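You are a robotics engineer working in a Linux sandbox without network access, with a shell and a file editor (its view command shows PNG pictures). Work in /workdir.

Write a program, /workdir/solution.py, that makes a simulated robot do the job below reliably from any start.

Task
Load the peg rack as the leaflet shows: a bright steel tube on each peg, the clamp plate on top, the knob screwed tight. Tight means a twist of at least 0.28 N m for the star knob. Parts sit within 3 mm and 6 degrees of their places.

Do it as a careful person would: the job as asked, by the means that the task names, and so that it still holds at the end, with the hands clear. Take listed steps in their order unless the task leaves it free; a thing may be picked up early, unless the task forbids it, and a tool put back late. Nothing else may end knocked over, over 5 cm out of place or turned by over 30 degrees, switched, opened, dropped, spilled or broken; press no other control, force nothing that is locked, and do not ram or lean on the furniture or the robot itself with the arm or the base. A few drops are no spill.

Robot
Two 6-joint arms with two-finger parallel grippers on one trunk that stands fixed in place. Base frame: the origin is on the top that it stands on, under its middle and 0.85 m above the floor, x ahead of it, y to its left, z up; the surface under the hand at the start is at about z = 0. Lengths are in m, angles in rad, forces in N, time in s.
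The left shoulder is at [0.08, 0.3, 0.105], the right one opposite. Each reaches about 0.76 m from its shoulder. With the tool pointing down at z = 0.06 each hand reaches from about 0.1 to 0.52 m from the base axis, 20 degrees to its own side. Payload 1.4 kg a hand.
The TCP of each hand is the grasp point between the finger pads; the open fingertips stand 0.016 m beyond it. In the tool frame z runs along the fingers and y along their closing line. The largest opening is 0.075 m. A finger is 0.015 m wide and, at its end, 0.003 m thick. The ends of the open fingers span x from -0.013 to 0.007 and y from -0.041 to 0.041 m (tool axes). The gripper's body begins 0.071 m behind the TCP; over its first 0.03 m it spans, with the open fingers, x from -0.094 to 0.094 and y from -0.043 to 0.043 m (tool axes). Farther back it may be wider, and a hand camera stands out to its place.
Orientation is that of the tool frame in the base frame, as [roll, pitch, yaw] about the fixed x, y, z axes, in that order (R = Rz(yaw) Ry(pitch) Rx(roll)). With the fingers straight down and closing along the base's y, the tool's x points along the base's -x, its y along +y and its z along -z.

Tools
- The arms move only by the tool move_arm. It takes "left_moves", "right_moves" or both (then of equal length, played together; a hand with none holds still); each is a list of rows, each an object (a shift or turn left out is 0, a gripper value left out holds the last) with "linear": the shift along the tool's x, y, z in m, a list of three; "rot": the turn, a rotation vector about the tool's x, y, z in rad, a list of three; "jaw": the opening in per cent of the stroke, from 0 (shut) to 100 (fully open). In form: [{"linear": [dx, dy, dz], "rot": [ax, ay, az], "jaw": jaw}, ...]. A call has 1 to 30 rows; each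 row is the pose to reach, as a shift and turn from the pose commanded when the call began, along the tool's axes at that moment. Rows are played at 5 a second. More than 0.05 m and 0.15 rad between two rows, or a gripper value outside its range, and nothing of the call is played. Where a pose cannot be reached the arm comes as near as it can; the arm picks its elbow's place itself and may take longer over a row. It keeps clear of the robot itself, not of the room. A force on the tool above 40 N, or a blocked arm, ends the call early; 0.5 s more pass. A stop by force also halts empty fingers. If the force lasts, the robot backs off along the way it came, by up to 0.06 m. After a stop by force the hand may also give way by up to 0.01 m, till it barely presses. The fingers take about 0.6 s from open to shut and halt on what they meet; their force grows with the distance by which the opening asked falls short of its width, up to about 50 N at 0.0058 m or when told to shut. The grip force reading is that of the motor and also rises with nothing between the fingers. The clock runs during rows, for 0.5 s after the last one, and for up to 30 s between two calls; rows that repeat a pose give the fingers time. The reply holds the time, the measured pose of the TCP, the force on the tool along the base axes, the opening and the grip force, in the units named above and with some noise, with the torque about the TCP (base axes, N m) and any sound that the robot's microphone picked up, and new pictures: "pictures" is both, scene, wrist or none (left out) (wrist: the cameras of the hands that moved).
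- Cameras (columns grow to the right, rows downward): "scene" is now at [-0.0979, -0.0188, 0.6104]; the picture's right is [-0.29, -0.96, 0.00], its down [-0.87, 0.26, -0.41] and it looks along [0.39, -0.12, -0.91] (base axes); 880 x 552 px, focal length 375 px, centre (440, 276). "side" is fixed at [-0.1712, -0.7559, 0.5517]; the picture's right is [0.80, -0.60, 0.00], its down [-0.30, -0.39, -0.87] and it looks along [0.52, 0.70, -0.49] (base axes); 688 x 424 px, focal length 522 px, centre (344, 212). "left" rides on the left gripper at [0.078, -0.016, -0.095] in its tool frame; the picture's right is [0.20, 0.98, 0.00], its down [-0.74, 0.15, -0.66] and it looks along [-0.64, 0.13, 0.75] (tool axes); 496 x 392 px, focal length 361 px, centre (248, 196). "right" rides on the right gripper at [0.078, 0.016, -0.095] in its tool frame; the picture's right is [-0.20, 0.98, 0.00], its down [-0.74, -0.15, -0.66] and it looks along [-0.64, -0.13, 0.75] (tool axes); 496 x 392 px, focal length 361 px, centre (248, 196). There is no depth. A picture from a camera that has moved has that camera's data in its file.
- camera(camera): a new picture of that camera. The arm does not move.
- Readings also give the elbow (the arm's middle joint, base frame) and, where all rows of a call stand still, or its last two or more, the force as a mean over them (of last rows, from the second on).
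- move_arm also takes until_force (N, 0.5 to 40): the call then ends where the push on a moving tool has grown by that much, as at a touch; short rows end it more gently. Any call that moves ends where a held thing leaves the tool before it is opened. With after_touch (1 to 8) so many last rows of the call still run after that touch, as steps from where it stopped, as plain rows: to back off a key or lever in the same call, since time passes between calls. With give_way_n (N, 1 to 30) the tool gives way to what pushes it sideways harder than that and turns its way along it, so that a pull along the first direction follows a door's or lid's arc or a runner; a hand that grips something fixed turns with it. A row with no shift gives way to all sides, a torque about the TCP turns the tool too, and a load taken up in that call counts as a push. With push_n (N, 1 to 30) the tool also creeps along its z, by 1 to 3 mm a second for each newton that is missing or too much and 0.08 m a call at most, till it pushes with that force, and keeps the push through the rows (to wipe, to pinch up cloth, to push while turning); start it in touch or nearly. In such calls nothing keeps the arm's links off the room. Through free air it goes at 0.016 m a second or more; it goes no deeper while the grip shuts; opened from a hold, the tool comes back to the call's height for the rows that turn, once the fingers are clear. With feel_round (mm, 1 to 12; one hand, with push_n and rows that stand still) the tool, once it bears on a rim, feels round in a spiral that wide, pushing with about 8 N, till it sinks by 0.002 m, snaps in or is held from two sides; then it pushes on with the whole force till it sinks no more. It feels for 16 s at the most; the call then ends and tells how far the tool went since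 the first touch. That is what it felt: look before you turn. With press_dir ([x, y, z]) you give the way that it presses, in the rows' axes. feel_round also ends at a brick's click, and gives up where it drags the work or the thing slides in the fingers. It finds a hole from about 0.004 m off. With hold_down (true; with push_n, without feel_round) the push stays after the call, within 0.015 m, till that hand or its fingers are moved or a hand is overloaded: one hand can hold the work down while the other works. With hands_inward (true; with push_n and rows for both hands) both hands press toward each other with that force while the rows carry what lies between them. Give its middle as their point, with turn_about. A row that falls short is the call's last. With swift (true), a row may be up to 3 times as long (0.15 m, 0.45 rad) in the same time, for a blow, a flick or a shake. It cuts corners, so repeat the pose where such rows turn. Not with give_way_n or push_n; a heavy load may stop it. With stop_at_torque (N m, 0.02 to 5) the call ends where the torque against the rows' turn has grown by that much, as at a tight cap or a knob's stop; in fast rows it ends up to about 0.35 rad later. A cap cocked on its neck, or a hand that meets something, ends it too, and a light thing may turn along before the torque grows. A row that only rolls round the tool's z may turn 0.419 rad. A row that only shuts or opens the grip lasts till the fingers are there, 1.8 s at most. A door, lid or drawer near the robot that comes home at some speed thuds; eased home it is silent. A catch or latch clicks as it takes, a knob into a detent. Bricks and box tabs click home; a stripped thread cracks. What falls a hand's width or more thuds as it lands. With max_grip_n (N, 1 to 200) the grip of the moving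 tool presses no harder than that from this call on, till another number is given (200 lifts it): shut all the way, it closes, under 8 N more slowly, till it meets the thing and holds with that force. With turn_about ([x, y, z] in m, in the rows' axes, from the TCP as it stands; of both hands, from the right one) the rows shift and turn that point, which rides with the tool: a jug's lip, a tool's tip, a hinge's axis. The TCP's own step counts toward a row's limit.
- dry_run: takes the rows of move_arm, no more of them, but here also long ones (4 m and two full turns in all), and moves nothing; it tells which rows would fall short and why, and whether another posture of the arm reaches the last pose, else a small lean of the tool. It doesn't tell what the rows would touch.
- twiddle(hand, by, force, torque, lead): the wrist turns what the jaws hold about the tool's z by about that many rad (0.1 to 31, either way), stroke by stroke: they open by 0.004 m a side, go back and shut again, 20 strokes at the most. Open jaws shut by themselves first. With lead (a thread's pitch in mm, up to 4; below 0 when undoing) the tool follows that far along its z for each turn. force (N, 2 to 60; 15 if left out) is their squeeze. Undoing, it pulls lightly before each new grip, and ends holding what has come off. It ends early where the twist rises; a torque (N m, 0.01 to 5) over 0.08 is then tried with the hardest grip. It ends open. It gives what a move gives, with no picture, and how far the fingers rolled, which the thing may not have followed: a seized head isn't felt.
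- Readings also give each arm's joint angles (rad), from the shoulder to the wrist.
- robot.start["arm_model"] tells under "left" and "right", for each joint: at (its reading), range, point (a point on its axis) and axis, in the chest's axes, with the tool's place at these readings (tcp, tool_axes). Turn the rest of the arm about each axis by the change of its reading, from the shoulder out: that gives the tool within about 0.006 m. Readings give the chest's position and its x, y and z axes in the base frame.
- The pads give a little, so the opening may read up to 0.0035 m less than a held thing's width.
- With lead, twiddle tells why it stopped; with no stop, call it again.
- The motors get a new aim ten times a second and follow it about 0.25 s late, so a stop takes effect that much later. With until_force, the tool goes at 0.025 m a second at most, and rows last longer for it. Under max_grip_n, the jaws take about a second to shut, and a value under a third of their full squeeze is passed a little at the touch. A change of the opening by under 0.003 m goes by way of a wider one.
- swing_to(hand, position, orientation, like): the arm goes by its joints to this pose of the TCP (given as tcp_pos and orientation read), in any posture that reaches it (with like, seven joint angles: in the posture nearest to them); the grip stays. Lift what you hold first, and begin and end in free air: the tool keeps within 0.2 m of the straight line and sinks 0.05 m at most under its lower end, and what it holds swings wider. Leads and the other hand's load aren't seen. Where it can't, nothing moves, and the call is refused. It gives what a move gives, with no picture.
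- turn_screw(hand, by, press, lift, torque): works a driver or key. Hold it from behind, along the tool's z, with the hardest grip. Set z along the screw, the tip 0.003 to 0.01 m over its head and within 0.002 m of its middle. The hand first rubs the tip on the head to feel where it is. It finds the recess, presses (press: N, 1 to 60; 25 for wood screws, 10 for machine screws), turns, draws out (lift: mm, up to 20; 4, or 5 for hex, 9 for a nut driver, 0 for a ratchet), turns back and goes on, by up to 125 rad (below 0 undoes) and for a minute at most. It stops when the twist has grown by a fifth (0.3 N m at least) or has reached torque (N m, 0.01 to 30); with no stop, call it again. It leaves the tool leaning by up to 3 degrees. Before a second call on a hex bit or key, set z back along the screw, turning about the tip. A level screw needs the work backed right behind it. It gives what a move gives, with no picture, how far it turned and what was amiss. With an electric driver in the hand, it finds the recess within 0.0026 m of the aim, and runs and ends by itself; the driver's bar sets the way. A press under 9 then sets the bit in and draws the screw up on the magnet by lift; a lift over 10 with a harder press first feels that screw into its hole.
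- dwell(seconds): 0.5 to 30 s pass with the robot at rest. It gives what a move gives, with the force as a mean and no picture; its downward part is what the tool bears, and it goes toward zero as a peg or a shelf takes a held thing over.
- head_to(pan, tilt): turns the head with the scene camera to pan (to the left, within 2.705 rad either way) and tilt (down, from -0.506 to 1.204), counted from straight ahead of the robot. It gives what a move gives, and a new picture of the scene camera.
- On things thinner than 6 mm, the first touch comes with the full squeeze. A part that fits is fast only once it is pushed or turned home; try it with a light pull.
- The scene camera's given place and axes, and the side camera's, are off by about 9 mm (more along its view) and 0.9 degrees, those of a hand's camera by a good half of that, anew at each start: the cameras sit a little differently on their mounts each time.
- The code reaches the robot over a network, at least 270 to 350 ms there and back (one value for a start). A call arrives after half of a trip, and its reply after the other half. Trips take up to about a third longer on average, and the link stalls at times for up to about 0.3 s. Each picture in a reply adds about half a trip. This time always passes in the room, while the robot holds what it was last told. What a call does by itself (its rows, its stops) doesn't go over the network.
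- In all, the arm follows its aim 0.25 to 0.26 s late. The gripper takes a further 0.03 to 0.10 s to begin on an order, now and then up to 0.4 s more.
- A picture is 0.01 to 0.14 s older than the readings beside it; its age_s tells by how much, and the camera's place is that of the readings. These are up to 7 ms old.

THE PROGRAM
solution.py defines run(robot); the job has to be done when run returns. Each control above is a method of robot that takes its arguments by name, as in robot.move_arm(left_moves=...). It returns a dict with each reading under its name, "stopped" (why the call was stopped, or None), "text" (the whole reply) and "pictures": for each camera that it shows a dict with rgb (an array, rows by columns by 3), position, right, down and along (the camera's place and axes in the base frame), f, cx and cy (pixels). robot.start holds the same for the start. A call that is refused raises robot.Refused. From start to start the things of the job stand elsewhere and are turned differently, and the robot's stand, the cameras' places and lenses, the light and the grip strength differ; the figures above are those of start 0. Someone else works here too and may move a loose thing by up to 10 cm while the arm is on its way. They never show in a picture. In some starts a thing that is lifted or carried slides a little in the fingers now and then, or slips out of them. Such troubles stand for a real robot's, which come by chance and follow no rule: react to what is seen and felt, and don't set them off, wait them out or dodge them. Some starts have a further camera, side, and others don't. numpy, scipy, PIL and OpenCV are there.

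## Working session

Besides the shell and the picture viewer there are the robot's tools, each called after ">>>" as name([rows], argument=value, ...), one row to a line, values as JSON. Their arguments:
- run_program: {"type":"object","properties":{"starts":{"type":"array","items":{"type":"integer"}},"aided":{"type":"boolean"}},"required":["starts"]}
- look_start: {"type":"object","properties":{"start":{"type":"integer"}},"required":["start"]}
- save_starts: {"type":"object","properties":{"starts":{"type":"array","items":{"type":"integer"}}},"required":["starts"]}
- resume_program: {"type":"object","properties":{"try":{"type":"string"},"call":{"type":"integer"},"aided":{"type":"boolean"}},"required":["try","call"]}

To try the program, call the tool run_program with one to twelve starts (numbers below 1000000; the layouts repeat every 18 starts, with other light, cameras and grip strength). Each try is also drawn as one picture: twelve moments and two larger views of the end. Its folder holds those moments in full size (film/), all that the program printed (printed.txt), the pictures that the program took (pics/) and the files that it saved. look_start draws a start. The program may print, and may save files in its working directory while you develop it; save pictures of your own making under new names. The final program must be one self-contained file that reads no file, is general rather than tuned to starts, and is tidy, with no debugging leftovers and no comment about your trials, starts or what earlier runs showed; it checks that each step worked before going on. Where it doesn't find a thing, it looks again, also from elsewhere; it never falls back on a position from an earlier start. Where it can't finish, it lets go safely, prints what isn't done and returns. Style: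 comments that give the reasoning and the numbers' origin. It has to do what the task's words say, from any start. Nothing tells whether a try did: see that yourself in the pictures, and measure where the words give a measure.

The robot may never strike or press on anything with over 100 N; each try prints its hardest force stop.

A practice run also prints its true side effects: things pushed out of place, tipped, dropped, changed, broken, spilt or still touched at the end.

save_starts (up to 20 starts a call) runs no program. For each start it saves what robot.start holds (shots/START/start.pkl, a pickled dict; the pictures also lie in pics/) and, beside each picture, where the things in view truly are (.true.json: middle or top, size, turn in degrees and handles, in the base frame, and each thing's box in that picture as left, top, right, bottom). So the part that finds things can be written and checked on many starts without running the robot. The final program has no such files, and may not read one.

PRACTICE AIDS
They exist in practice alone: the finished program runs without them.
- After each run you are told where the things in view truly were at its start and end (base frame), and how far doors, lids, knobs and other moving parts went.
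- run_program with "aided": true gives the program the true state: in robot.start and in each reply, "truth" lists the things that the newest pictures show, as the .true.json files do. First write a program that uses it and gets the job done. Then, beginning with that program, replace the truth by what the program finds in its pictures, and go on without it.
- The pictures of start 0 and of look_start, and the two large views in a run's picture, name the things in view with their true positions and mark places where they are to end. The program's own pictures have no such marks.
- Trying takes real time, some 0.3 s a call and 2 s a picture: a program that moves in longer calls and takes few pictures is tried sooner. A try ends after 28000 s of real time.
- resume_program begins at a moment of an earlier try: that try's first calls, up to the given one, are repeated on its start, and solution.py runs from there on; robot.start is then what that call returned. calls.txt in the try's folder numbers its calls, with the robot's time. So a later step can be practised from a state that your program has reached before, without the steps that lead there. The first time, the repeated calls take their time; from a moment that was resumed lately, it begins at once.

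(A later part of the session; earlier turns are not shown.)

```bash
cd /workdir; cat src/e_arm.py
```

```text
# ----------------------------------------------------------------------------------- the arms

# Link lengths and joint ranges are those of robot.start["arm_model"], in the plane of the arm:
# turn, shoulder, elbow, wrist pitch, wrist yaw, roll.
UPPER_ARM, FOREARM, WRIST, TCP = 0.264, (-0.06, 0.245), 0.074, (0.044, 0.0, 0.166)
SHOULDER = (0.02, 0.0, 0.105)
LOWEST = np.array([-2.58, -1.535, 0.035, -1.535, -1.535, -2.059])
HIGHEST = np.array([2.58, 2.059, 3.054, 1.535, 1.535, 2.059])
PARK = np.array([0, -0.6, 1.5, 0.1, 0, 0])   # upright, out of the head camera's way
# Rows go astray where the wrist comes over the first joint's axis, so it is kept this far before it.
WRIST_OUT = 0.07
# By how much friction makes each joint trail its command, measured by driving it to and fro.
DRAG = np.array([7, 15, 13, 14, 10, 9]) * 1e-3
# The errors of an arm's calibration (see Arm) to begin with, the readings' 2 to 6 degrees being
# mostly the wrist's, and what they change by from pose to pose, by sag and play.
UNCALIBRATED = spread([0.012, 0.012, 0.005], [0.015, 0.015, 0.02], [0.015, 0.01, 0.012, 0.02, 0.04, 0.05], [0.0] * 6)
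DRIFT = spread([0.0005] * 3, [0.0] * 3, [0.001, 0.001, 0.002, 0.003, 0.002, 0.003], [0.0] * 6)
STROKE = 0.075
# Corners of a finger's outline: x, distance outward from its gripping face, z (tool axes).
FINGER_BACK = np.array([(5.8, 2.6, 15.6), (5.7, 7.6, -11.8), (5.8, 20.9, -43.9)]) * MM
FINGER_FACE = np.array([(4.8, 0, 15.6), (-7.1, -0.3, 13.5), (-41.9, 1.6, -25.1)]) * MM


def links(q):
    """Frames of forearm, wrist and tool over the arm's foot, for joint angles or a stack of them."""
    q = np.moveaxis(q, -1, 0)
    forearm = turn(Z, q[0]) @ shift(*SHOULDER) @ turn(Y, q[1]) @ shift(z=UPPER_ARM) @ turn(Y, q[2])
    wrist = forearm @ shift(FOREARM[0], 0, FOREARM[1]) @ turn(Y, q[3]) @ shift(z=WRIST)
    return forearm, wrist, wrist @ turn(X, q[4]) @ turn(Z, q[5]) @ shift(*TCP)


def angles_for(T):
    """The joint angles that put the tool at T over the arm's foot; NaN where it is out of reach."""
    centre = T[..., :3, 3] - T[..., :3, :3] @ TCP
    swivel = np.arctan2(centre[..., Y], centre[..., X])
    M = turn(Z, -swivel) @ T
    pitch = np.arctan2(M[..., X, Z], M[..., Z, Z]) % (2 * np.pi)
    out = np.hypot(centre[..., X], centre[..., Y]) - SHOULDER[X] - WRIST * np.sin(pitch)
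    up = centre[..., Z] - SHOULDER[Z] - WRIST * np.cos(pitch)
    length = np.hypot(*FOREARM)
    cosine = (out ** 2 + up ** 2 - UPPER_ARM ** 2 - length ** 2) / (2 * UPPER_ARM * length)
    able = (abs(cosine) < 0.99) & (np.hypot(centre[..., X], centre[..., Y]) > WRIST_OUT)
    bend = np.arccos(np.where(able, cosine, np.nan))
    shoulder = np.arctan2(out, up) - np.arctan2(length * np.sin(bend), UPPER_ARM + length * cosine)
    elbow = bend - np.arctan2(*FOREARM)
    return np.stack([swivel, shoulder, elbow, pitch - shoulder - elbow,
                     -np.arcsin(np.clip(M[..., Y, Z], -1, 1)), np.arctan2(M[..., Y, X], M[..., Y, Y])], -1)


def finger_shape(gap):
    shape = Shape()
    for side in (-1, 1):
        back, face = ((corners + [0, gap / 2, 0]) * [1, side, 1] for corners in (FINGER_BACK, FINGER_FACE))
        for a, b, outward, count in ((*back[:2], side, 14), (*back[1:], side, 24),
                                     (*face[:2], -side, 6), (*face[1:], -side, 24)):
            for point in np.linspace(a, b, 2 * count + 1)[1::2]:
                shape.marks = np.vstack([shape.marks, [*point, *(b - a), 0, outward, 0, 0, DARK]])
    return shape


def hand_balls(gap):
    """Balls (x, y, z, radius) that fill the hand, from pictures of it; the fingers are wedges."""
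    finger = [(x, radius, z, radius) for z, radius, xs in (
        (14.5, 1.5, (-6, 0, 5)), (5, 2.5, (-13, -4, 4)), (-3, 3, (-19, -8, 3)), (-12, 4, (-26, -12, 2)),
        (-25, 6.5, (-36, -18, 0)), (-40, 10, (-52, -28, -4)), (-60, 14, (-78, -54, -30, -6))) for x in xs]
    finger = np.array(finger) * MM + [0, gap / 2, 0, 0]
    rail = [(x, y, -90, 22) for x in (-76, -44, -12) for y in (-28, 0, 28)]
    motor = [(-44, 0, z, 36) for z in (-120, -150, -185)]
    camera = [(88, -18, -106, 24), (88, 18, -106, 24), (45, 0, -125, 20), (10, 0, -135, 20)]
    return np.r_[finger, finger * [1, -1, 1, 1], np.array(rail + motor + camera) * MM]


FOOT_PLATE = np.array([(-36, -100, 0), (-36, 100, 0), (36, 100, 0), (36, -100, 0)]) * MM
NO_BALLS = np.zeros((0, 4))
WRIST_BALLS = np.array([(-62, 0, 0, 45), (0, 0, -74, 48)]) * MM
FOREARM_BALLS = np.array([(-60, 0, 175, 42), (-60, 0, 105, 42), (-25, 0, 20, 60)]) * MM


class Arm:
    """One arm with its hand camera. Joint angles q are always those that the motors read."""

    def __init__(self, robot, hand):
        self.robot, self.hand, self.side = robot, hand, 1 if hand == "left" else -1
        self.note(robot.start)
        self.aim, self.command = self.q, self.q
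        self.way, self.offset = np.zeros(6), np.zeros(6)
        self.foot = shift(0.06, 0.3 * self.side)
        tool = pose(self.reply[hand + "_tcp_pos"],
                    Rotation.from_euler("xyz", self.reply[hand + "_orientation"]).as_matrix())
        self.given_mount = inv(tool) @ View(self.reply["pictures"][hand]).pose
        # The errors of the foot's pose, of the joints' zeros and of the camera's mount. The
        # foot's also take up what the head camera got wrong, as that sets the frame in which the
        # things are known.
        self.error = np.zeros(18)
        self.doubt = UNCALIBRATED + spread([0.0] * 12, [0.005, 0.005, 0.007], [0.007] * 3)
        self.mount_known, self.viewpoints, self.failures = False, [], []
        self.load = self.grasp = None   # the part in the hand, in the tool's frame: now and as gripped
        self.source = None              # the tool's pose where it was taken
        self.refuge = None              # during close work, the pose in free air to draw back to

    def note(self, reply):
        joints, flip = reply[self.hand + "_joint angles"], -self.side   # the left arm is mirrored
        self.q = np.array([flip * joints[0], joints[1], joints[3], joints[4],
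                           flip * (joints[5] - np.pi / 2), flip * joints[6]])
        self.gap, self.reply = reply[self.hand + "_finger_gap"], reply

    def grips(self, kind):
        """Whether the shut fingers hold something of this kind's width; the pads give by up to 3.5 mm."""
        return -0.005 < self.gap - kind.width < 0.003

    def tool(self, q=None, error=None):
        """The true pose of the tool, as well as it is known."""
        error = self.error if error is None else error
        return self.foot @ nudge(error) @ links((self.q if q is None else q) + error[6:12])[2]

    def mount(self, error=None):
        """The camera's pose in the tool's frame."""
        return self.given_mount @ nudge((self.error if error is None else error)[12:])

    def camera(self, error=None):
        return self.tool(error=error) @ self.mount(error)

    def solve(self, T, margin=0.02):
        """The joint angles for true tool poses; NaN where a joint would come too near its stop."""
        q = angles_for(inv(self.foot @ nudge(self.error)) @ T) - self.error[6:12]
        return np.where(((q > LOWEST + margin) & (q < HIGHEST - margin)).all(-1, keepdims=True), q, np.nan)

    def above(self, q, rise):
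        """Joint angles that put the tool so much higher than q does. Where the wrist cannot keep
        it as upright there, it leans out from the arm's foot."""
        T = self.tool(q)
        pivot = shift(*T[:3, 3]) @ turn(Z, q[0])
        poses = shift(z=rise) @ pivot @ turn(Y, -0.04 * np.arange(12)) @ inv(pivot) @ T
        return next((raised for raised in self.solve(poses) if np.isfinite(raised[0])), q)

    def balls(self, q, gap, load=NO_BALLS):
        """Middles and radii of the balls that fill arm, hand and load at these joint angles."""
        groups = FOREARM_BALLS, WRIST_BALLS, np.r_[hand_balls(gap), load]
        foot = self.foot @ nudge(self.error)
        middles = [apply(foot @ frame, group[:, :3]) for frame, group in zip(links(q + self.error[6:12]), groups)]
        return np.concatenate(middles, -2), np.concatenate(groups)[:, 3]

    def upper_arm(self, q):
        """Points along the arm's foot and its upper arm."""
        elbow = links(q)[0][..., None, :3, 3]
        upper = np.linspace(1, 0, 7)[:, None] * SHOULDER[Z] * -PLUMB + np.linspace(0, 1, 7)[:, None] * elbow
        return apply(self.foot, np.concatenate([0.4 * upper[..., :1, :], upper], -2))

    def mask(self, view):
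        """Hides the arm in a picture of another camera."""
        view.conceal(*self.balls(self.q, self.gap))
        view.conceal(self.upper_arm(self.q), np.array([0.05, 0.055] + [0.042] * 5 + [0.06]))
        view.hide(view.cover([view.project(apply(self.foot, FOOT_PLATE))], 2))

    # Seeing

    def view(self):
        """The picture of the last reply, posed by the calibration and with the fingers masked."""
        view = View(self.reply["pictures"][self.hand])
        if self.gap > 0.07 and not self.mount_known:
            self.find_mount(view)
        hulls = []
        for side in (-1, 1):
            (tip, knee, root), face = FINGER_BACK, FINGER_FACE
            middle = [knee, knee * [1, 0, 1], (-0.029, 0, knee[Z])]
            for corners in ([tip, *face[:2]], [root, (0.006, 0.03, -0.075), (0.006, 0, -0.075), (-0.066, 0, -0.055)]):
                corners = (np.array(corners + middle) + [0, self.gap / 2, 0]) * [1, side, 1]
                hulls.append(view.pixels(apply(inv(self.mount()), corners)))
        view.hide(view.cover(hulls, 3))
        view.pose = self.camera()
        return view

    def find_mount(self, view):
        """Measures how the camera sits on the hand, from where it sees the open fingers. Dark things
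        behind them mislead, so nearly all of their outline has to be borne out."""
        shapes, fits = [finger_shape(self.gap)], []

        def poses(x):
            return [inv(self.mount() @ nudge(x))]

        for ahead in np.arange(-18, 19, 4) * MM:
            start = np.array([0, 0, ahead, 0, 0, 0])
            slid, _ = view.slide(view.edges(shapes, poses(start)), 70, 2)
            start[:2] = -slid / view.focal * (0.105 - ahead)   # the fingers are about 0.105 m away
            fits.append(view.fit(shapes, poses, self.prior(self.mount), start, (8, 6, 4, 3, 2, 1.5, 1, 1)))
        x, covariance, borne, seen = max(fits, key=lambda fit: fit[2][0])
        log('mount',self.hand,(x*1000).round(1),borne,seen)  #D
        if borne[0] > 0.8 * seen[0]:
            self.learn(self.mount, x, covariance)
            self.mount_known = True

    def measure_load(self, view):
        """Measures how the load sits in the fingers. Returns whether it is seen.

        Mostly it sits as it was gripped, or has slid a little along its axis. Steel on steel shows
        faint edges, so anything else is believed only if it fits clearly better.
        """
        part, shapes, back = self.grasp, self.load.kind.shapes[:1], inv(self.mount())
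        if part.kind is not PLATE:   # the camera looks in between the fingers, so they hide nothing of it
            view.free |= view.silhouette(Thing(part.kind, self.tool() @ self.load.T), 6)

        def poses(x):
            return [back @ part.moved(x)]

        def fit(prior, guesses):
            start = max(guesses, key=lambda x: view.slide(view.edges(shapes, poses(x)), 2, 2)[1] - 3 * norm(x[:3]))
            x, _, borne, seen = view.fit(shapes, poses, prior, start)
            log('load',(x*1000).round(1),borne,seen)  #D
            return x, borne[0] / max(seen[0], 20)

        slides, axis = np.arange(-12, 13, 3) * MM, part.T[:3, Z]
        usual = spread(0.002, 0.0007, 0.001, 0.01, 0.015, 0.2)
        usual[:3, :3] += np.outer(axis, axis) * 0.004 ** 2
        x, share = fit(usual, [np.r_[slide * axis, 0, 0, spin] for slide, spin in product(slides, part.kind.spins)])
        if share < 0.6:
            guesses = [np.array([u, 0, w, 0, pivot, x[5]]) for u, w, pivot in product(slides, slides, np.arange(-4, 5) * 0.12)]
            other = fit(usual + spread(0.008, 0, 0.008, 0, 0.2, 0), guesses)
            x, share = other if other[1] > share + 0.15 else (x, share)
        self.load.T = part.moved(x)
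        return share > 0.35

    def slope(self, frame):
        """How the pose frame(error) follows from the errors."""
        return np.array([change(frame(), frame(self.error + step)) for step in 1e-5 * np.eye(18)]).T / 1e-5

    def prior(self, frame):
        """The covariance of that pose."""
        J = self.slope(frame)
        return J @ (self.doubt + DRIFT) @ J.T

    def learn(self, frame, seen, covariance):
        """A Kalman step: a fit with prior(frame) has put the pose at this nudge from frame()."""
        prior = self.prior(frame)
        gain = (self.doubt + DRIFT) @ self.slope(frame).T @ inv(prior)
        self.error = self.error + gain @ seen
        self.doubt = self.doubt + DRIFT - gain @ (prior - covariance) @ gain.T

    # Moving

    def move(self, path=(), gap=None, rest=1, look=False):
        """Plays joint angles, one row each, and then rests so many rows.

        Each joint is commanded past its goal by its drag, in the way that it is going.
        """
        commands = [self.command]
        for q in path:
            self.way = np.where(abs(q - self.aim) > 3e-4, np.sign(q - self.aim), self.way)
            self.aim, command = q, np.clip(q + self.offset + DRAG * self.way, LOWEST, HIGHEST)
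            steps = int(stride(np.array([commands[-1], command]), 0.046, 0.138)[0]) + 1
            commands += list(np.linspace(commands[-1], command, steps + 1)[1:])
        commands = commands[1:] + commands[-1:] * rest
        for first in range(0, len(commands), 30):
            chunk, start = commands[first:first + 30], links(self.command)[2]
            rows = [{"linear": step[:3].tolist(), "rot": step[3:].tolist()}
                    for step in (change(start, T) for T in links(np.array(chunk))[2])]
            if gap is not None:
                for row in rows:
                    row["jaw"] = float(np.clip(100 * gap / STROKE, 0, 100))
            pictures = "wrist" if look and first + 30 >= len(commands) else "none"
            self.note(self.robot.move_arm(**{self.hand + "_moves": rows}, pictures=pictures))
            self.command = chunk[-1]
            astray = "out of reach" in self.reply["text"] or abs(self.q - self.command)[:5].max() > 0.15
            if self.reply["stopped"] or astray:
                reason = self.reply["stopped"] or "it does not follow its rows"
                self.take_over()
                raise Setback(f"the {self.hand} arm was stopped: {reason}")

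    def take_over(self):
        """Rows count from the commanded pose, which isn't told after a stop or the robot's own
        routines. So the arm is sent to where it stands, which makes that pose known again."""
        self.aim = self.command = np.clip(self.q, LOWEST, HIGHEST)
        self.way, self.offset = np.zeros(6), np.zeros(6)
        T = self.foot @ links(self.command)[2]
        self.note(self.robot.swing_to(hand=self.hand, position=T[:3, 3].tolist(),
                                      orientation=Rotation.from_matrix(T[:3, :3]).as_euler("xyz").tolist()))

    def line(self, goal, step=0.008, start=None):
        """Joint angles along the straight line to the pose goal, from where the tool was last sent."""
        start = self.tool(self.aim) if start is None else start
        way = change(start, goal)
        count = int(max(norm(way[:3]) / step, norm(way[3:]) / (5 * step))) + 1
        path = self.solve(np.array([start @ nudge(way * k / count) for k in range(1, count + 1)]), -0.02)
        if np.isnan(path).any():
            raise Setback(f"the {self.hand} arm cannot follow a straight line")
        return path

    def settle(self, goal, onward, within, tries=4, **options):
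        """Comes to rest at a pose close by, ready to go on in the direction onward.

        Friction is repeatable only while no joint turns back. So the joints take a run-up in the
        way that they will go next, and each try is shifted by part of the miss before it.
        """
        behind = shift(*-0.005 * np.asarray(onward)) @ goal
        start, end = self.line(behind)[-1], self.line(goal)[-1]
        way = np.where(abs(end - start) > 3e-4, np.sign(end - start), np.where(end < self.aim, -1, 1))
        for _ in range(tries):
            run_up = np.linspace(start - 0.008 * way, end, 4)
            self.move(np.r_[self.line(behind)[:-1], run_up[:1], run_up], **options)
            self.offset = np.clip(self.offset + 0.6 * (end - self.q), -0.04, 0.04)
            miss = self.tool()[:3, 3] - goal[:3, 3]
            if norm(miss) > 0.012:
                raise Setback(f"the {self.hand} hand is held up")
            if norm(np.cross(miss, onward)) < within and abs(miss @ onward) < 0.002:
                break


def stride(path, length, angle):
    """The steps of a joint path, in units of so much way or turn of the tool, whichever is more."""
    T = links(path)[2]
    steps = inv(T[:-1]) @ T[1:]
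    turned = np.arccos(np.clip((np.trace(steps, axis1=1, axis2=2) - 2) / 2, -1, 1))
    return np.maximum(norm(steps[:, :3, 3], axis=1) / length, turned / angle)
```

```bash
cd /workdir; cat src/d_bench.py
```

```text
# --------------------------------------------------------------------------------- the bench

# Real parts reach a likeness of 0.53 or more in the head's pictures, their lookalikes seldom 0.5.
PLAIN, LIKELY, POSSIBLE = 0.62, 0.48, 0.3
LEAFLET = 0.3   # it stands this far behind the rack, and no part lies that far


class Bench:
    """What is known of the things on the bench, and how they are found in pictures."""

    def __init__(self):
        self.board = self.rack = None
        self.loose, self.mounted = [], []
        self.blanks = []       # what a hand came for and did not find
        self.distance = None   # from each of the CELLS to the nearest clutter

    def level(self, place):
        """The height of the ground at places: that of the kit's board, or the table's."""
        local = (np.asarray(place)[..., :2] - self.board[:2, 3]) @ self.board[:2, :2]
        return np.where((abs(local) < BOARD_HALF).all(-1), BOARD_TOP, 0.0)

    def find_kit(self, view):
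        """Finds the board and the rack on it. Returns how the camera truly sits, or None."""
        red, green, blue = np.moveaxis(cv2.blur(view.image, (3, 3)), 2, 0)
        rows, columns = np.nonzero((green > 1.25 * red) & (green > 1.15 * blue) & (green > 35))
        board = view.ground(np.c_[columns, rows], BOARD_TOP)[:, :2]
        board = board[within_reach(board)]
        if len(board) < 3000:
            return None
        board = board[norm(board - np.median(board, 0), axis=1) < 0.45]
        axis = np.linalg.eigh(np.cov(board.T))[1][:, 1]
        heading = turn(Z, np.arctan2(axis[1], axis[0]))
        rows, columns = np.nonzero((blue > 1.6 * red) & (blue > 1.2 * green) & (blue > 70))
        pegs = view.ground(np.c_[columns, rows], BOARD_TOP + PEG_TOP - 0.008)[:, :2]
        pegs = pegs[(abs((pegs - board.mean(0)) @ heading[:2, :2]) < [0.2, 0.08]).all(1)]
        if len(pegs) < 100:
            return None
        kit = shift(*np.median(pegs, 0), BOARD_TOP) @ heading
        middle = view.project(kit[None, :3, 3])
        slid, _ = view.slide(view.edges([RACK.shapes[0]], [inv(view.pose) @ kit]), 30, 1)
        kit[:3, 3] = view.ground(middle + slid, BOARD_TOP)

        def flat(x):
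            return shift(*x[:2]) @ turn(Z, x[2])

        def poses(x):
            board = inv(view.pose @ nudge(x[:6])) @ kit @ flat(x[6:9])
            return [board, board @ flat(x[9:])]

        # The camera is off by 9 mm and 0.9 degrees; the rack sits square in the board's middle.
        prior = spread([0.007, 0.007, 0.012], [0.012] * 3, [0.03, 0.03, 0.1], [0.002, 0.002, 0.02])
        x, _, borne, seen = view.fit([BOARD, RACK.shapes[0]], poses, prior, reaches=(10, 7, 5, 3, 2, 1.5, 1, 1))
        if (borne <= 0.4 * seen).any():
            return None
        self.board = kit @ flat(x[6:9])
        self.rack = Thing(RACK, self.board @ flat(x[9:]))
        return nudge(x[:6])

    def follow_rack(self, view):
        """Notices if the rack, which stands loose, has been moved with all that is on it."""
        things, back, place = [self.rack] + self.mounted, inv(view.pose), self.rack.place.copy()
        shapes = [thing.shape for thing in things]

        def motion(x):
            return shift(*x[:2]) @ shift(*place) @ turn(Z, x[2]) @ shift(*-place)

        def poses(x):
            return [back @ motion(x) @ thing.T for thing in things]

        # 70 pixels are over 0.1 m, and the pegs repeat every sixth of a turn.
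        (slid, _), angle = max(((view.slide(view.edges(shapes, poses([0, 0, angle])), 70, 1), angle)
                                for angle in np.radians([0, -10, 10, -20, 20, 30])), key=lambda entry: entry[0][1])
        start = (view.ground(view.project(place[None])[0] + slid, place[Z]) - place)[:2]
        x, _, borne, seen = view.fit(shapes, poses, spread(0.1, 0.1, 0.5), [*start, angle])
        log('rack',(x*1000).round(1),round(borne.sum()/seen.sum(),2))  #D
        if borne.sum() > 0.45 * seen.sum() and (norm(x[:2]) > 0.008 or abs(x[2]) > 0.1):
            for thing in things:
                thing.T = motion(x) @ thing.T

    def refine(self, view, thing, reaches):
        """Fits a resting thing to the picture."""
        (x, y, z), back, start = thing.place, inv(view.pose), thing.T
        # It rests level, unless it is the plate or has fallen over, and reaches over the board's edge.
        on_edge = np.ptp(self.level(thing.place[:2] + (0.065 if thing.kind is PLATE else 0.02) * around(8))) > 0
        askew = on_edge and (thing.kind is PLATE or not thing.standing)
        lean = 0.1 if askew else 0.01
        prior = spread([0.01, 0.01, 0.004 if askew else 0.001], [lean, lean, 0.3], 0.5)

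        def moved(v):
            return shift(x, y, z) @ nudge(v) @ shift(-x, -y, -z) @ start @ turn(Z, v[6] * (thing.kind is not TUBE))

        thing.T = moved(view.fit([thing.shape], lambda v: [back @ moved(v)], prior, reaches=reaches)[0])

    def spot(self, view, kind, rests, seeds, reach, blur):
        """Tries resting poses round some places. Returns the things that might be there."""
        back, found = inv(view.pose), []
        for seed in seeds:
            for level, rest in product(set(self.level(seed[:2] + 0.025 * around(4))), rests):
                thing = Thing(kind, shift(*seed[:2], level) @ rest)
                bore = kind is TUBE and thing.standing and blur == 1   # all that shows well from afar
                edges = view.edges([thing.shape], [back @ thing.T], False, DARK if bore else None)
                slid, score = view.slide(edges, reach, blur)
                if score > (0.55 if bore else 0.2):
                    thing.T[:3, 3] = view.nearest(view.project(thing.place[None])[0] + slid, thing.place)
                    if level in self.level(thing.place[:2] + 0.006 * around(4)):
                        found.append(thing)
        return found

    def pick_out(self, view, candidates, count, blur, least):
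        """Fits the likeliest candidates, and takes up to count of them that score at least so much.
        What a thing covers is then hidden, so that no edge is explained twice."""
        def rank(things):
            for thing in things:
                thing.score = likeness(view, thing, blur)
                thing.score -= sum(0.1 for blank in self.blanks if among(thing, [blank]))
            return sorted(things, key=lambda thing: -thing.score)

        places, tried, kept = [], [], []
        for thing in rank(candidates):
            twins = sum(norm(thing.place - place) < 0.025 for place in places)
            if twins < 4 and len(places) < 4 * (count + 3) and thing.score > least - 0.8:
                places.append(thing.place.copy())
                self.refine(view, thing, blur * np.array([2, 1.5, 1, 0.7]))
                tried.append(thing)
        while tried and len(kept) < count:
            best = rank(tried)[0]
            if best.score < least:
                break
            kept.append(best)
            tried = [thing for thing in tried if not among(thing, kept) and thing.score > least]
            if not best.standing:
                view.hide(view.silhouette(best, 1))
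        for thing in kept:
            view.hide(view.silhouette(thing, 1))
        return kept

    def search(self, view, kind, rests, count, least):
        """Looks for up to count things of a kind in these resting poses."""
        blur = view.blur()
        reach, coarse = (20 if kind is PLATE else 10) * blur, blur
        rows, columns = view.free.shape
        seeds = np.mgrid[reach:columns:2 * reach, reach:rows:2 * reach].reshape(2, -1).T.astype(float)
        if kind is KNOB:
            _, _, sizes, seeds = cv2.connectedComponentsWithStats((is_red(view.image) & view.free).astype(np.uint8))
            seeds = seeds[1:][sizes[1:, cv2.CC_STAT_AREA] > 60 * blur ** 2]
        elif len(rests) > 1:
            if kind is TUBE:   # the gaps between the black cylinders would pass for lying tubes
                view.hide(cv2.dilate(dark_things(view, ~view.free, 20 * blur), np.ones((5, 5))) > 0)
                coarse = 2 * blur
            # To save time, it is sought only where there are bright edges.
            edgy = abs(view.field(ANY, blur)[MARGIN:-MARGIN, MARGIN:-MARGIN]) > 0.4
            edgy &= view.image.min(2) > 0.7 * TABLE_LEVEL
            busy = cv2.blur(edgy.astype(np.float32), (2 * reach + 9 * blur,) * 2)
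            seeds = seeds[view.lookup(busy, seeds) > 0.025]
        seeds = view.ground(seeds, 0.025)
        away = abs(seeds - self.rack.place)
        seeds = seeds[within_reach(seeds) & (away[:, X] < LEAFLET - 0.02) & (away[:, Y] < 0.6)]
        return self.pick_out(view, self.spot(view, kind, rests, seeds, reach, coarse), count, blur, least)

    def look_over(self, view, least):
        """Returns the loose parts that a picture shows. Those known already are only checked, and
        of the others the easiest to tell are sought first."""
        for thing in [self.rack] + self.mounted:
            view.hide(view.silhouette(thing, 1))
        found = []
        for thing in self.loose:
            found += self.pick_out(view, [Thing(thing.kind, thing.T.copy())], 1, view.blur(), PLAIN)
        for kind, rests in (KNOB, KNOB.rests), (PLATE, PLATE.rests), (TUBE, TUBE.rests[:1]), (TUBE, TUBE.rests[1:]):
            count = self.missing(kind) - sum(thing.kind is kind for thing in found)
            found += self.search(view, kind, rests, count, least) if count > 0 else []
        return found

    def update(self, found):
        """Takes new findings in. What a hand has measured stays as it is, unless all parts of its
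        kind are seen elsewhere."""
        def elsewhere(thing):
            return sum(other.kind is thing.kind and not among(other, [thing]) for other in found)

        self.loose = [thing for thing in self.loose if thing.sure and elsewhere(thing) < self.missing(thing.kind)]
        self.loose += [thing for thing in found if not among(thing, self.loose)]

    def missing(self, kind):
        """How many parts of a kind are not yet in their places."""
        return (len(PEGS) if kind is TUBE else 1) - sum(thing.kind is kind for thing in self.mounted)

    def map_clutter(self, view, robot):
        """Maps what else stands about, given the mask of the robot's own arms.

        Things stand on the table, so a spot is taken up to the height to which the plumb line
        over it keeps within their pixels. That includes what lies hidden behind them.
        """
        known = np.any([view.silhouette(thing, 2) for thing in [self.rack] + self.mounted + self.loose], 0) | robot
        odd = dark_things(view, known) > 0
        pixels = view.project(CELLS.reshape(-1, 3)).reshape(CELLS.shape[:3] + (2,))
        inside = ((pixels > 0) & (pixels < view.free.shape[::-1])).all(-1)
        taken = np.logical_and.accumulate(view.lookup(odd | known, pixels) & inside, 2)
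        taken &= view.lookup(odd, pixels[:, :, :1])
        # The leaflet is too pale to be mapped so.
        taken |= (CELLS[..., X] > self.rack.place[X] + LEAFLET) & (CELLS[..., Z] < 0.27)
        self.taken = taken  #D
        self.distance = CELL * np.where(taken, 0.5 - distance_transform_edt(taken), distance_transform_edt(~taken) - 0.5)




def among(thing, others):
    """Whether the thing is one of the others, seen again; two parts cannot be so near."""
    return any(other.kind is thing.kind and norm(other.place - thing.place) < 0.025 for other in others)


def is_red(image):
    """The knob's bright red; the fixture board beside the kit is a much darker one."""
    return (image[..., 0] > 1.9 * image[..., 1:].max(-1)) & (image[..., 0] > 0.5 * TABLE_LEVEL)


def is_green(image):
    red, green, blue = np.moveaxis(image, -1, 0)
    return (green > 1.15 * red) & (green > 1.1 * blue) & (green > 25)


def dark_things(view, known, size=0):
    """A mask of all that is dark or coloured, no part of the kit, and over size pixels square,
    with what it encloses."""
    image = cv2.blur(view.image, (3, 3))
    red, green = image[..., 0], image[..., 1]
    odd = (((green < 0.45 * TABLE_LEVEL) | (red > 1.4 * green)) & ~(is_green(image) | known)).astype(np.uint8)
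    odd = cv2.morphologyEx(cv2.morphologyEx(odd, cv2.MORPH_CLOSE, np.ones((3, 3))), cv2.MORPH_OPEN, np.ones((7, 7)))
    outlines = cv2.findContours(odd, cv2.RETR_EXTERNAL, cv2.CHAIN_APPROX_SIMPLE)[0]
    outlines = [outline for outline in outlines if cv2.contourArea(outline) > size ** 2]
    return cv2.drawContours(np.zeros_like(odd), outlines, -1, 1, -1)


def likeness(view, thing, blur):
    """How well the picture shows a thing: mostly its edges' score, if its surface looks right."""
    score = view.score(thing, blur)
    if thing.kind is not TUBE:
        inside = view.image[view.silhouette(thing, 0) & view.free]
        if len(inside) < 30:
            return -1
        if thing.kind is KNOB:   # one that is partly hidden fits about as well in any pose
            return score + 0.1 + 0.03 * thing.standing if is_red(inside).mean() > 0.35 else -1
        return score + 0.1 if np.percentile(inside.min(1), 85) > 0.5 * TABLE_LEVEL else -1
    if not thing.standing:
        return score + stripes(view, thing, blur)
    # A bright rim tells it from the black cylinders.
    pixels = view.project(apply(thing.T, np.c_[0.0138 * around(24), [TUBE.height / 2] * 24]))
    rim = view.lookup(view.image, pixels)[view.shows(pixels)]
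    if len(rim) < 9 or np.median(rim.min(1)) < 0.5 * TABLE_LEVEL:
        return -1
    return score - max(0.8 - view.score(thing, blur, DARK), 0) * (blur == 1)


def stripes(view, tube, blur):
    """What the shading adds to a lying tube's score, as its edges alone are mimicked by shadows.

    It mirrors the room in stripes that run along it, are none of them dark, and stop at its ends
    and flanks. The weights are those of a logistic fit to pictures of tubes and their lookalikes.
    """
    axis, ray = tube.T[:3, Z], tube.place - view.pose[:3, 3]
    across = np.cross(axis, ray) / norm(np.cross(axis, ray))
    along, side = np.mgrid[-42:43:2, -20:21:2][..., None] * MM
    rise = np.sqrt(np.maximum(0.0159 ** 2 - side ** 2, 0))
    pixels = view.project(tube.place + along * axis + side * across + rise * np.cross(axis, across))
    shown = view.shows(pixels)
    if shown[10:-10, 4:-4].mean() < 0.5:
        return -2
    grey = np.where(shown, view.sample(pixels, blur), np.nan)
    shade = np.log(np.maximum(grey, 20) / TABLE_LEVEL)

    def known(measure, values, otherwise=0.1):
        return measure(values[np.isfinite(values)]) if np.isfinite(values).any() else otherwise

    profile = np.array([known(np.median, stripe, np.nan) for stripe in shade[10:-10].T])
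    miss, steps = abs(shade - profile)[:, 4:-4], abs(profile[2:] - profile[:-2])
    crosswise = known(np.median, abs(np.diff(profile[4:-4])), 0) + 0.003
    lengthwise = known(np.median, miss[10:-10]) + 0.01
    end = max(known(np.mean, miss[:5]), known(np.mean, miss[-5:])) + 0.02
    flank = min(known(np.max, steps[:3]), known(np.max, steps[-3:])) + 0.02
    darkness = max(-0.47 - known(np.min, profile[4:-4]), 0)
    return 0.35 * np.log(crosswise / lengthwise) + 0.12 * np.log(end * flank) - 0.6 * darkness + 0.2


def within_reach(places):
    """Whether places lie before the robot, where one of its hands might get to them."""
    x, y = places[..., X], abs(places[..., Y])
    return (x > 0.02) & (np.hypot(x - 0.06, y - 0.3) < 0.66)


CELL = 0.008
CELLS = np.moveaxis(np.mgrid[0:0.68:CELL, -0.96:0.96:CELL, 0:0.32:CELL], 0, -1)
```

```bash
cd /workdir; cat src/a_geom.py src/b_shapes.py; cat dev/build.sh; ls dev; ls runs | tail -30
```

```text
"""Load the peg rack: a bright tube on each peg, the clamp plate on top, the star knob tight.

The head camera finds the things. The hand cameras then measure each part just before it is
gripped, and measure part and rack in one picture just before they are joined. Every view of the
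rack also calibrates the arm, whose readings are some millimetres and degrees off. Each round
begins with a new look at the bench, so a part that was moved, missed or dropped is simply taken
again from where it then lies.

Lengths are in metres and angles in radians. A pose is a 4 x 4 matrix in the base frame.
"""
from itertools import product

import cv2
import numpy as np
from numpy.linalg import inv, norm
from scipy.ndimage import distance_transform_edt, gaussian_filter1d, map_coordinates
from scipy.spatial.transform import Rotation

MM = 0.001
X, Y, Z = range(3)


class Setback(Exception):
    """A step did not work; the round is given up and the bench is looked at anew."""


# ---------------------------------------------------------------------------------- geometry

def shift(x=0.0, y=0.0, z=0.0):
    """A translation, or a stack of them."""
    T = np.tile(np.eye(4), np.broadcast(x, y, z).shape + (1, 1))
    T[..., X, 3], T[..., Y, 3], T[..., Z, 3] = x, y, z
    return T


def turn(axis, angle):
    """A rotation about a coordinate axis, or a stack of them."""
    T = np.tile(np.eye(4), np.shape(angle) + (1, 1))
    i, j = (axis + 1) % 3, (axis + 2) % 3
    T[..., i, i] = T[..., j, j] = np.cos(angle)
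    T[..., j, i], T[..., i, j] = np.sin(angle), -np.sin(angle)
    return T


def pose(position, rotation):
    T = shift(*position)
    T[:3, :3] = rotation
    return T


def nudge(x):
    """The pose given by a shift and a rotation vector."""
    return pose(x[:3], Rotation.from_rotvec(x[3:6]).as_matrix())


def change(A, B):
    """Shift and rotation vector that lead from pose A to pose B, in the axes of A."""
    D = inv(A) @ B
    return np.r_[D[:3, 3], Rotation.from_matrix(D[:3, :3]).as_rotvec()]


def apply(T, points):
    return points @ np.swapaxes(T[..., :3, :3], -1, -2) + T[..., None, :3, 3]


def around(count):
    """Unit vectors evenly spread round a circle."""
    angles = np.arange(count) * 2 * np.pi / count
    return np.c_[np.cos(angles), np.sin(angles)]


DOWN = turn(Y, np.pi)
PLUMB = np.array([0, 0, -1.0])


# ------------------------------------------------------------------------ shapes of the things

# What sets the inner side of an edge off from the outer one, as weights of red, green and blue.
ANY, BRIGHT, DARK, BLUE, RED, GREEN, ON_GREEN = range(7)
CUES = np.array([(0, 0, 0), (.5, .5, .5), (-.5, -.5, -.5), (-1, 0, 1), (1, -.5, -.5),
                 (-1, 2, -1), (1, -2, 1)], np.float32)
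NEAR, FAR = 1, -1   # an edge that counts only where it faces the camera, or faces away from it


class Shape:
    """The edges that a thing shows in a picture. It is built in mm, with its axis along z."""

    def __init__(self, middle=0.0, outline_only=False):
        self.middle, self.outline_only = middle, outline_only
        self.solids = np.zeros((0, 5))   # cylinders that hide edges: x, y, radius, from z, to z
        self.walls = np.zeros((0, 6))    # points on cylinder flanks: x, y, z, radius, side, cue
        self.marks = np.zeros((0, 11))   # fixed edge points: place, tangent, outward, facing, cue

    def solid(self, radius, low, high, at=(0, 0)):
        row = np.array([*at, radius, low - self.middle, high - self.middle]) * MM
        self.solids = np.vstack([self.solids, row])

    def wall(self, radius, low, high, cue, count, at=(0, 0)):
        for z in np.linspace(low, high, 2 * count + 1)[1::2] - self.middle:
            rows = [[*np.array([*at, z, radius]) * MM, side, cue] for side in (-1, 1)]
            self.walls = np.vstack([self.walls, rows])

    def mark(self, place, z, outward, cue, facing=0):
        row = [*np.array([*place, z - self.middle]) * MM, -outward[1], outward[0], 0,
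               *outward, 0, facing, cue]
        self.marks = np.vstack([self.marks, row])

    def ring(self, radius, z, cue, count, at=(0, 0), facing=0):
        for outward in around(count):
            self.mark(at + radius * outward, z, outward, cue, facing)

    def edges(self, eye):
        """Edge points, tangents, outward directions and cues as seen from the point eye."""
        marks, walls = self.marks, self.walls
        away = eye[:2] - walls[:, :2]
        ratio = walls[:, 3] / (norm(away, axis=1) + 1e-9)
        angle = np.arctan2(away[:, 1], away[:, 0]) + walls[:, 4] * np.arccos(np.minimum(ratio, 1))
        flank = np.c_[np.cos(angle), np.sin(angle), 0 * angle]
        points = np.r_[marks[:, :3], walls[:, :3] + walls[:, 3:4] * flank]
        tangents = np.r_[marks[:, 3:6], np.tile([0, 0, 1.0], (len(walls), 1))]
        outward = np.r_[marks[:, 6:9], flank]
        facing = np.sum((eye - marks[:, :3]) * marks[:, 6:9], 1)
        shown = np.r_[marks[:, 9] * facing >= 0, ratio < 0.77]
        return points, tangents, outward, np.r_[marks[:, 10], walls[:, 5]].astype(int), shown

    def hides(self, eye, points, slack=0.3 * MM):
        """Whether the line of sight from eye to each point runs through one of the solids."""
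        solids, ray = self.solids, (points - eye)[:, None]
        start = eye[:2] - solids[:, :2]
        a = ray[..., X] ** 2 + ray[..., Y] ** 2 + 1e-12
        b = ray[..., X] * start[:, X] + ray[..., Y] * start[:, Y]
        square = b * b - a * ((start ** 2).sum(1) - (solids[:, 2] - slack) ** 2)
        root, rise = np.sqrt(np.maximum(square, 0)), ray[..., Z] + 1e-12
        low, high = (solids[:, 3] + slack - eye[Z]) / rise, (solids[:, 4] - slack - eye[Z]) / rise
        enter = np.maximum(np.maximum((-b - root) / a, np.minimum(low, high)), 0)
        leave = np.minimum(np.minimum((-b + root) / a, np.maximum(low, high)), 1)
        return ((square > 0) & (enter < leave)).any(1)


# The sizes below are those of the kit, measured by fitting these shapes to close pictures.
BOARD_HALF, BOARD_TOP = np.array([0.31, 0.08]), 0.012
PEGS = 50 * around(6)                                   # mm; the plate's pads lie on the same circle
DISC_TOP, PEG_TOP, STUD_TOP = 0.010, 0.034, 0.114       # above the rack's foot


def board_shape():
    shape = Shape()
    for k, outward in enumerate(around(4)):
        along = np.array([-outward[1], outward[0]])
        for t in np.linspace(-0.9, 0.9, 50 if k % 2 else 16):
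            place = (outward + t * along) * BOARD_HALF / MM
            shape.mark(place, 0, outward, GREEN, FAR)
            shape.mark(place, -5, outward, GREEN, NEAR)   # the side face fades to black
    return shape


def rack_shape():
    shape = Shape()
    shape.solid(71.5, 0, 9.5)
    shape.ring(72, 8.6, ON_GREEN, 90, facing=FAR)
    shape.ring(71.8, 1.3, ON_GREEN, 90, facing=NEAR)
    for peg in PEGS:
        shape.solid(11.25, 10, 31.2, peg)
        shape.solid(8.2, 30, 34, peg)
        shape.ring(11.25, 11, BLUE, 20, peg, NEAR)
        shape.wall(11.25, 12, 31, BLUE, 4, peg)
        shape.ring(11.25, 31.2, BLUE, 20, peg, FAR)
        shape.ring(8.2, 34, ANY, 16, peg, NEAR)
    shape.solid(7, 9, 70)
    shape.wall(7, 12, 70, ANY, 12)
    shape.ring(7, 70, ANY, 12, facing=NEAR)
    shape.solid(5, 70, 112)
    shape.wall(5, 78, 111, ANY, 12)
    shape.ring(4, 114, ANY, 14, facing=NEAR)
    shape.ring(5, 113, ANY, 14, facing=FAR)
    return shape


def tube_shape():
    # The flanks of a standing tube mirror the ground and hardly show; its bore does, mostly as dark.
    shape = Shape(middle=30)
    shape.solid(15.9, 0.3, 59.7)
    shape.wall(15.9, 0, 60, ANY, 16)
    shape.ring(15.9, 0.3, ANY, 32)
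    shape.ring(15.9, 59.7, ANY, 32)
    shape.ring(11.9, 59.6, DARK, 36)
    shape.ring(11.9, 59.6, ANY, 16)
    return shape


def lying_tube_shape():
    # From afar it is brighter than its shadow; from close by its edges are thin lines. -x is up.
    shape = Shape(middle=30)
    shape.solid(15.9, 0.3, 59.7)
    shape.wall(15.9, 0, 60, ANY, 12)
    shape.wall(15.9, 0, 60, BRIGHT, 12)
    for z in (0.3, 59.7):
        for outward in around(32)[7:26]:
            shape.mark(15.9 * outward, z, outward, ANY)
        for outward in around(16)[5:12]:
            shape.mark(15.9 * outward, z, outward, BRIGHT)
            shape.marks[-1, 6:9] = 0, 0, np.sign(z - 30)
        shape.ring(11.9, z, ANY, 16)
    return shape


def plate_shape():
    shape = Shape(middle=19)
    shape.solid(16, 10, 38)
    shape.wall(16, 17, 38, ANY, 4)
    shape.ring(16, 38, ANY, 36)
    shape.ring(5.4, 38, DARK, 20)
    for pad, along in zip(PEGS, around(6)):
        shape.solid(15.5, 10, 16, pad)
        shape.ring(15.5, 16, ANY, 28, pad)
        for reach in (21, 31):
            shape.solid(7, 10, 15.7, reach * along)
        for reach in np.linspace(18, 33, 5):
            for side in (-1, 1):
                outward = side * np.array([-along[1], along[0]])
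                shape.mark(reach * along + 7.1 * outward, 15.7, outward, BRIGHT)
    return shape


def knob_shape():
    # Red on red shows no edge, so only the outline counts, and the dark mouth of the thread.
    shape = Shape(middle=16, outline_only=True)
    shape.solid(12.8, 0, 17)
    shape.wall(12.8, 1, 15, RED, 6)
    shape.ring(12.8, 0, RED, 30)
    shape.ring(4.8, 0, DARK, 12)
    shape.solid(17.3, 17.1, 29)
    shape.solid(14.8, 29, 31.6)
    for k, along in enumerate(around(7)):
        shape.solid(5.6, 17.1, 29, 16.2 * along)
        shape.wall(5.6, 17.6, 28.5, RED, 5, 16.2 * along)
        for angle in k * 2 * np.pi / 7 + np.linspace(-0.6, 0.6, 5):
            outward = np.array([np.cos(angle), np.sin(angle)])
            for z, size in (17.1, 1), (29, 1), (31.6, 0.85):   # its top is chamfered
                shape.mark(size * (16.2 * along + 5.6 * outward), z, outward, RED)
    return shape


def resting(height, lean=0.0, headings=(0,), spins=(0,)):
    """Poses in which a part can rest: its middle so high over the ground, its axis so leaning."""
    return [shift(z=height) @ turn(Z, heading) @ turn(Y, lean) @ turn(Z, spin)
            for heading in headings for spin in spins]


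class Kind:
    """One kind of thing: how it looks, the room that it takes, how it rests and is gripped.

    shapes: its edges when it stands and, if they differ, when it lies. bulk: cylinders round it,
    in mm from its foot. grip: the point of its axis, over its middle, that goes between the
    fingers, beyond the TCP by beyond; it is lower by slant in a grip from the side. tilts: the
    angles, in degrees, that the fingers may make with its axis. pivot: by how much it may have
    tipped in the fingers. seated: how near its place it has to come when lowered.
    """

    def __init__(self, name, shapes, bulk, height=0.0, width=0.0, rests=(),
                 grip=0.0, beyond=0.0, slant=0.0, tilts=(), spins=(0,), seated=0.005):
        self.name, self.shapes, self.height, self.width, self.rests = name, shapes, height, width, rests
        self.grip, self.beyond, self.slant, self.tilts = grip, beyond, slant, np.radians(tilts)
        self.spins, self.seated = spins, seated
        self.bulk = np.array(bulk) * MM - [0, 0, 0, height / 2, height / 2]


COMPASS = np.arange(24) * np.pi / 12
# A part is stood up by a grip at about 50 degrees, and shifted as it lies by one at about 90.
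ANY_TILT = (-130, -110, -90, -70, -50, -35, -18, 0, 18, 35, 50, 70, 90, 110, 130)
# Over the stud the wrist is near its stop, and has most room to turn with the fingers tilted so.
KNOB_TILT = -5
BOARD = board_shape()
RACK = Kind("peg rack", [rack_shape()],
            [(0, 0, 72, 0, 10), (0, 0, 6, 0, 114)] + [(*peg, 11.3, 0, 34) for peg in PEGS])
TUBE = Kind("tube", [tube_shape(), lying_tube_shape()], [(0, 0, 15.5, 0, 60)], 0.060, 0.031,
            resting(0.030) + resting(0.0155, np.pi / 2, COMPASS[:12]),
            grip=0.018, beyond=0.005, slant=0.018, tilts=ANY_TILT)
PLATE = Kind("clamp plate", [plate_shape()], [(0, 0, 16, 0, 38), (0, 0, 65.5, 0, 16)], 0.038, 0.032,
             resting(0.019, spins=np.arange(8) * np.pi / 24),
             grip=0.011, beyond=0.005, tilts=(-24, -12, 0, 12, 24))
# The knob stands on its stem, leans on stem and head, or lies on two of its seven lobes.
KNOB = Kind("star knob", [knob_shape()], [(0, 0, 13, 0, 16), (0, 0, 21.8, 17, 32)], 0.032, 0.041,
            resting(0.016, spins=np.arange(4) * np.pi / 14)
            + resting(0.019, 1.12, COMPASS, [np.pi / 7]) + resting(0.021, np.pi / 2, COMPASS, [np.pi / 7]),
            grip=0.006, beyond=0.001, tilts=(KNOB_TILT,) + ANY_TILT, spins=np.arange(-7, 7) * np.pi / 49, seated=0.003)


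class Thing:
    """A thing at the pose T. It is sure once a hand has seen it from close by, or put it there."""

    def __init__(self, kind, T, sure=False):
        self.kind, self.T, self.sure = kind, T, sure

    @property
    def place(self):
        return self.T[:3, 3]

    @property
    def standing(self):
        return self.T[Z, Z] > 0.9

    @property
    def shape(self):
        return self.kind.shapes[0 if self.standing else -1]

    def moved(self, x):
        """Its pose after a shift x[:3], a lean x[3:5] about its middle and a spin x[5] about its axis."""
        return shift(*self.place) @ nudge(np.r_[x[:5], 0]) @ shift(*-self.place) @ self.T @ turn(Z, x[5])


#!/bin/bash
# build.sh [True|False|final] [experiment.py]
cd /workdir
if [ "$1" = final ]; then cat src/[a-z]_*.py | grep -v '  #D$' > solution.py
else (cat src/[a-z]_*.py $2 dev/dbg.py; echo "USE_TRUTH = ${1:-False}") > solution.py; fi
python3 -m py_compile solution.py && wc -l solution.py
C
L
S
base0.py
build.sh
cal1.py
cal2.py
cal3.py
cal4.py
cal5.py
crops.py
dbg.py
err1.py
err2.py
err3.py
err4.pkl
err4.py
err5.py
ex1.py
ex2.py
ex3.py
ex4.py
ex5.py
ex6.py
heads.pkl
kin.py
knobdata.pkl
lying.pkl
mock.py
mont.py
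rel.py
selfc.py
summ.py
t1.py
t10.py
t11.py
t12.py
t13.py
t14.py
t15.py
t16.py
t17.py
t18.py
t19.py
t2.py
t20.py
t21.py
t22.py
t23.py
t24.py
t25.py
t26.py
t27.py
t28.py
t29.py
t3.py
t30.py
t31.py
t32.py
t33.py
t34.py
t35.py
t36.py
t37.py
t38.py
t39.py
t4.py
t40.py
t41.py
t42.py
t5.py
t6.py
t7.py
t8.py
t9.py
tr.py
tubedata.pkl
util.py
vis0.py
014_start12
015_start12
016_start12
017_start12
018_start12
019_start12
019_start5
019_start6
020_start0
020_start1
020_start12
020_start2
020_start3
020_start6
021_start3
023_start0
023_start5
023_start8
024_start18
024_start19
024_start20
024_start21
024_start22
024_start25
024_start27
024_start28
024_start29
024_start31
024_start32
024_start34
```

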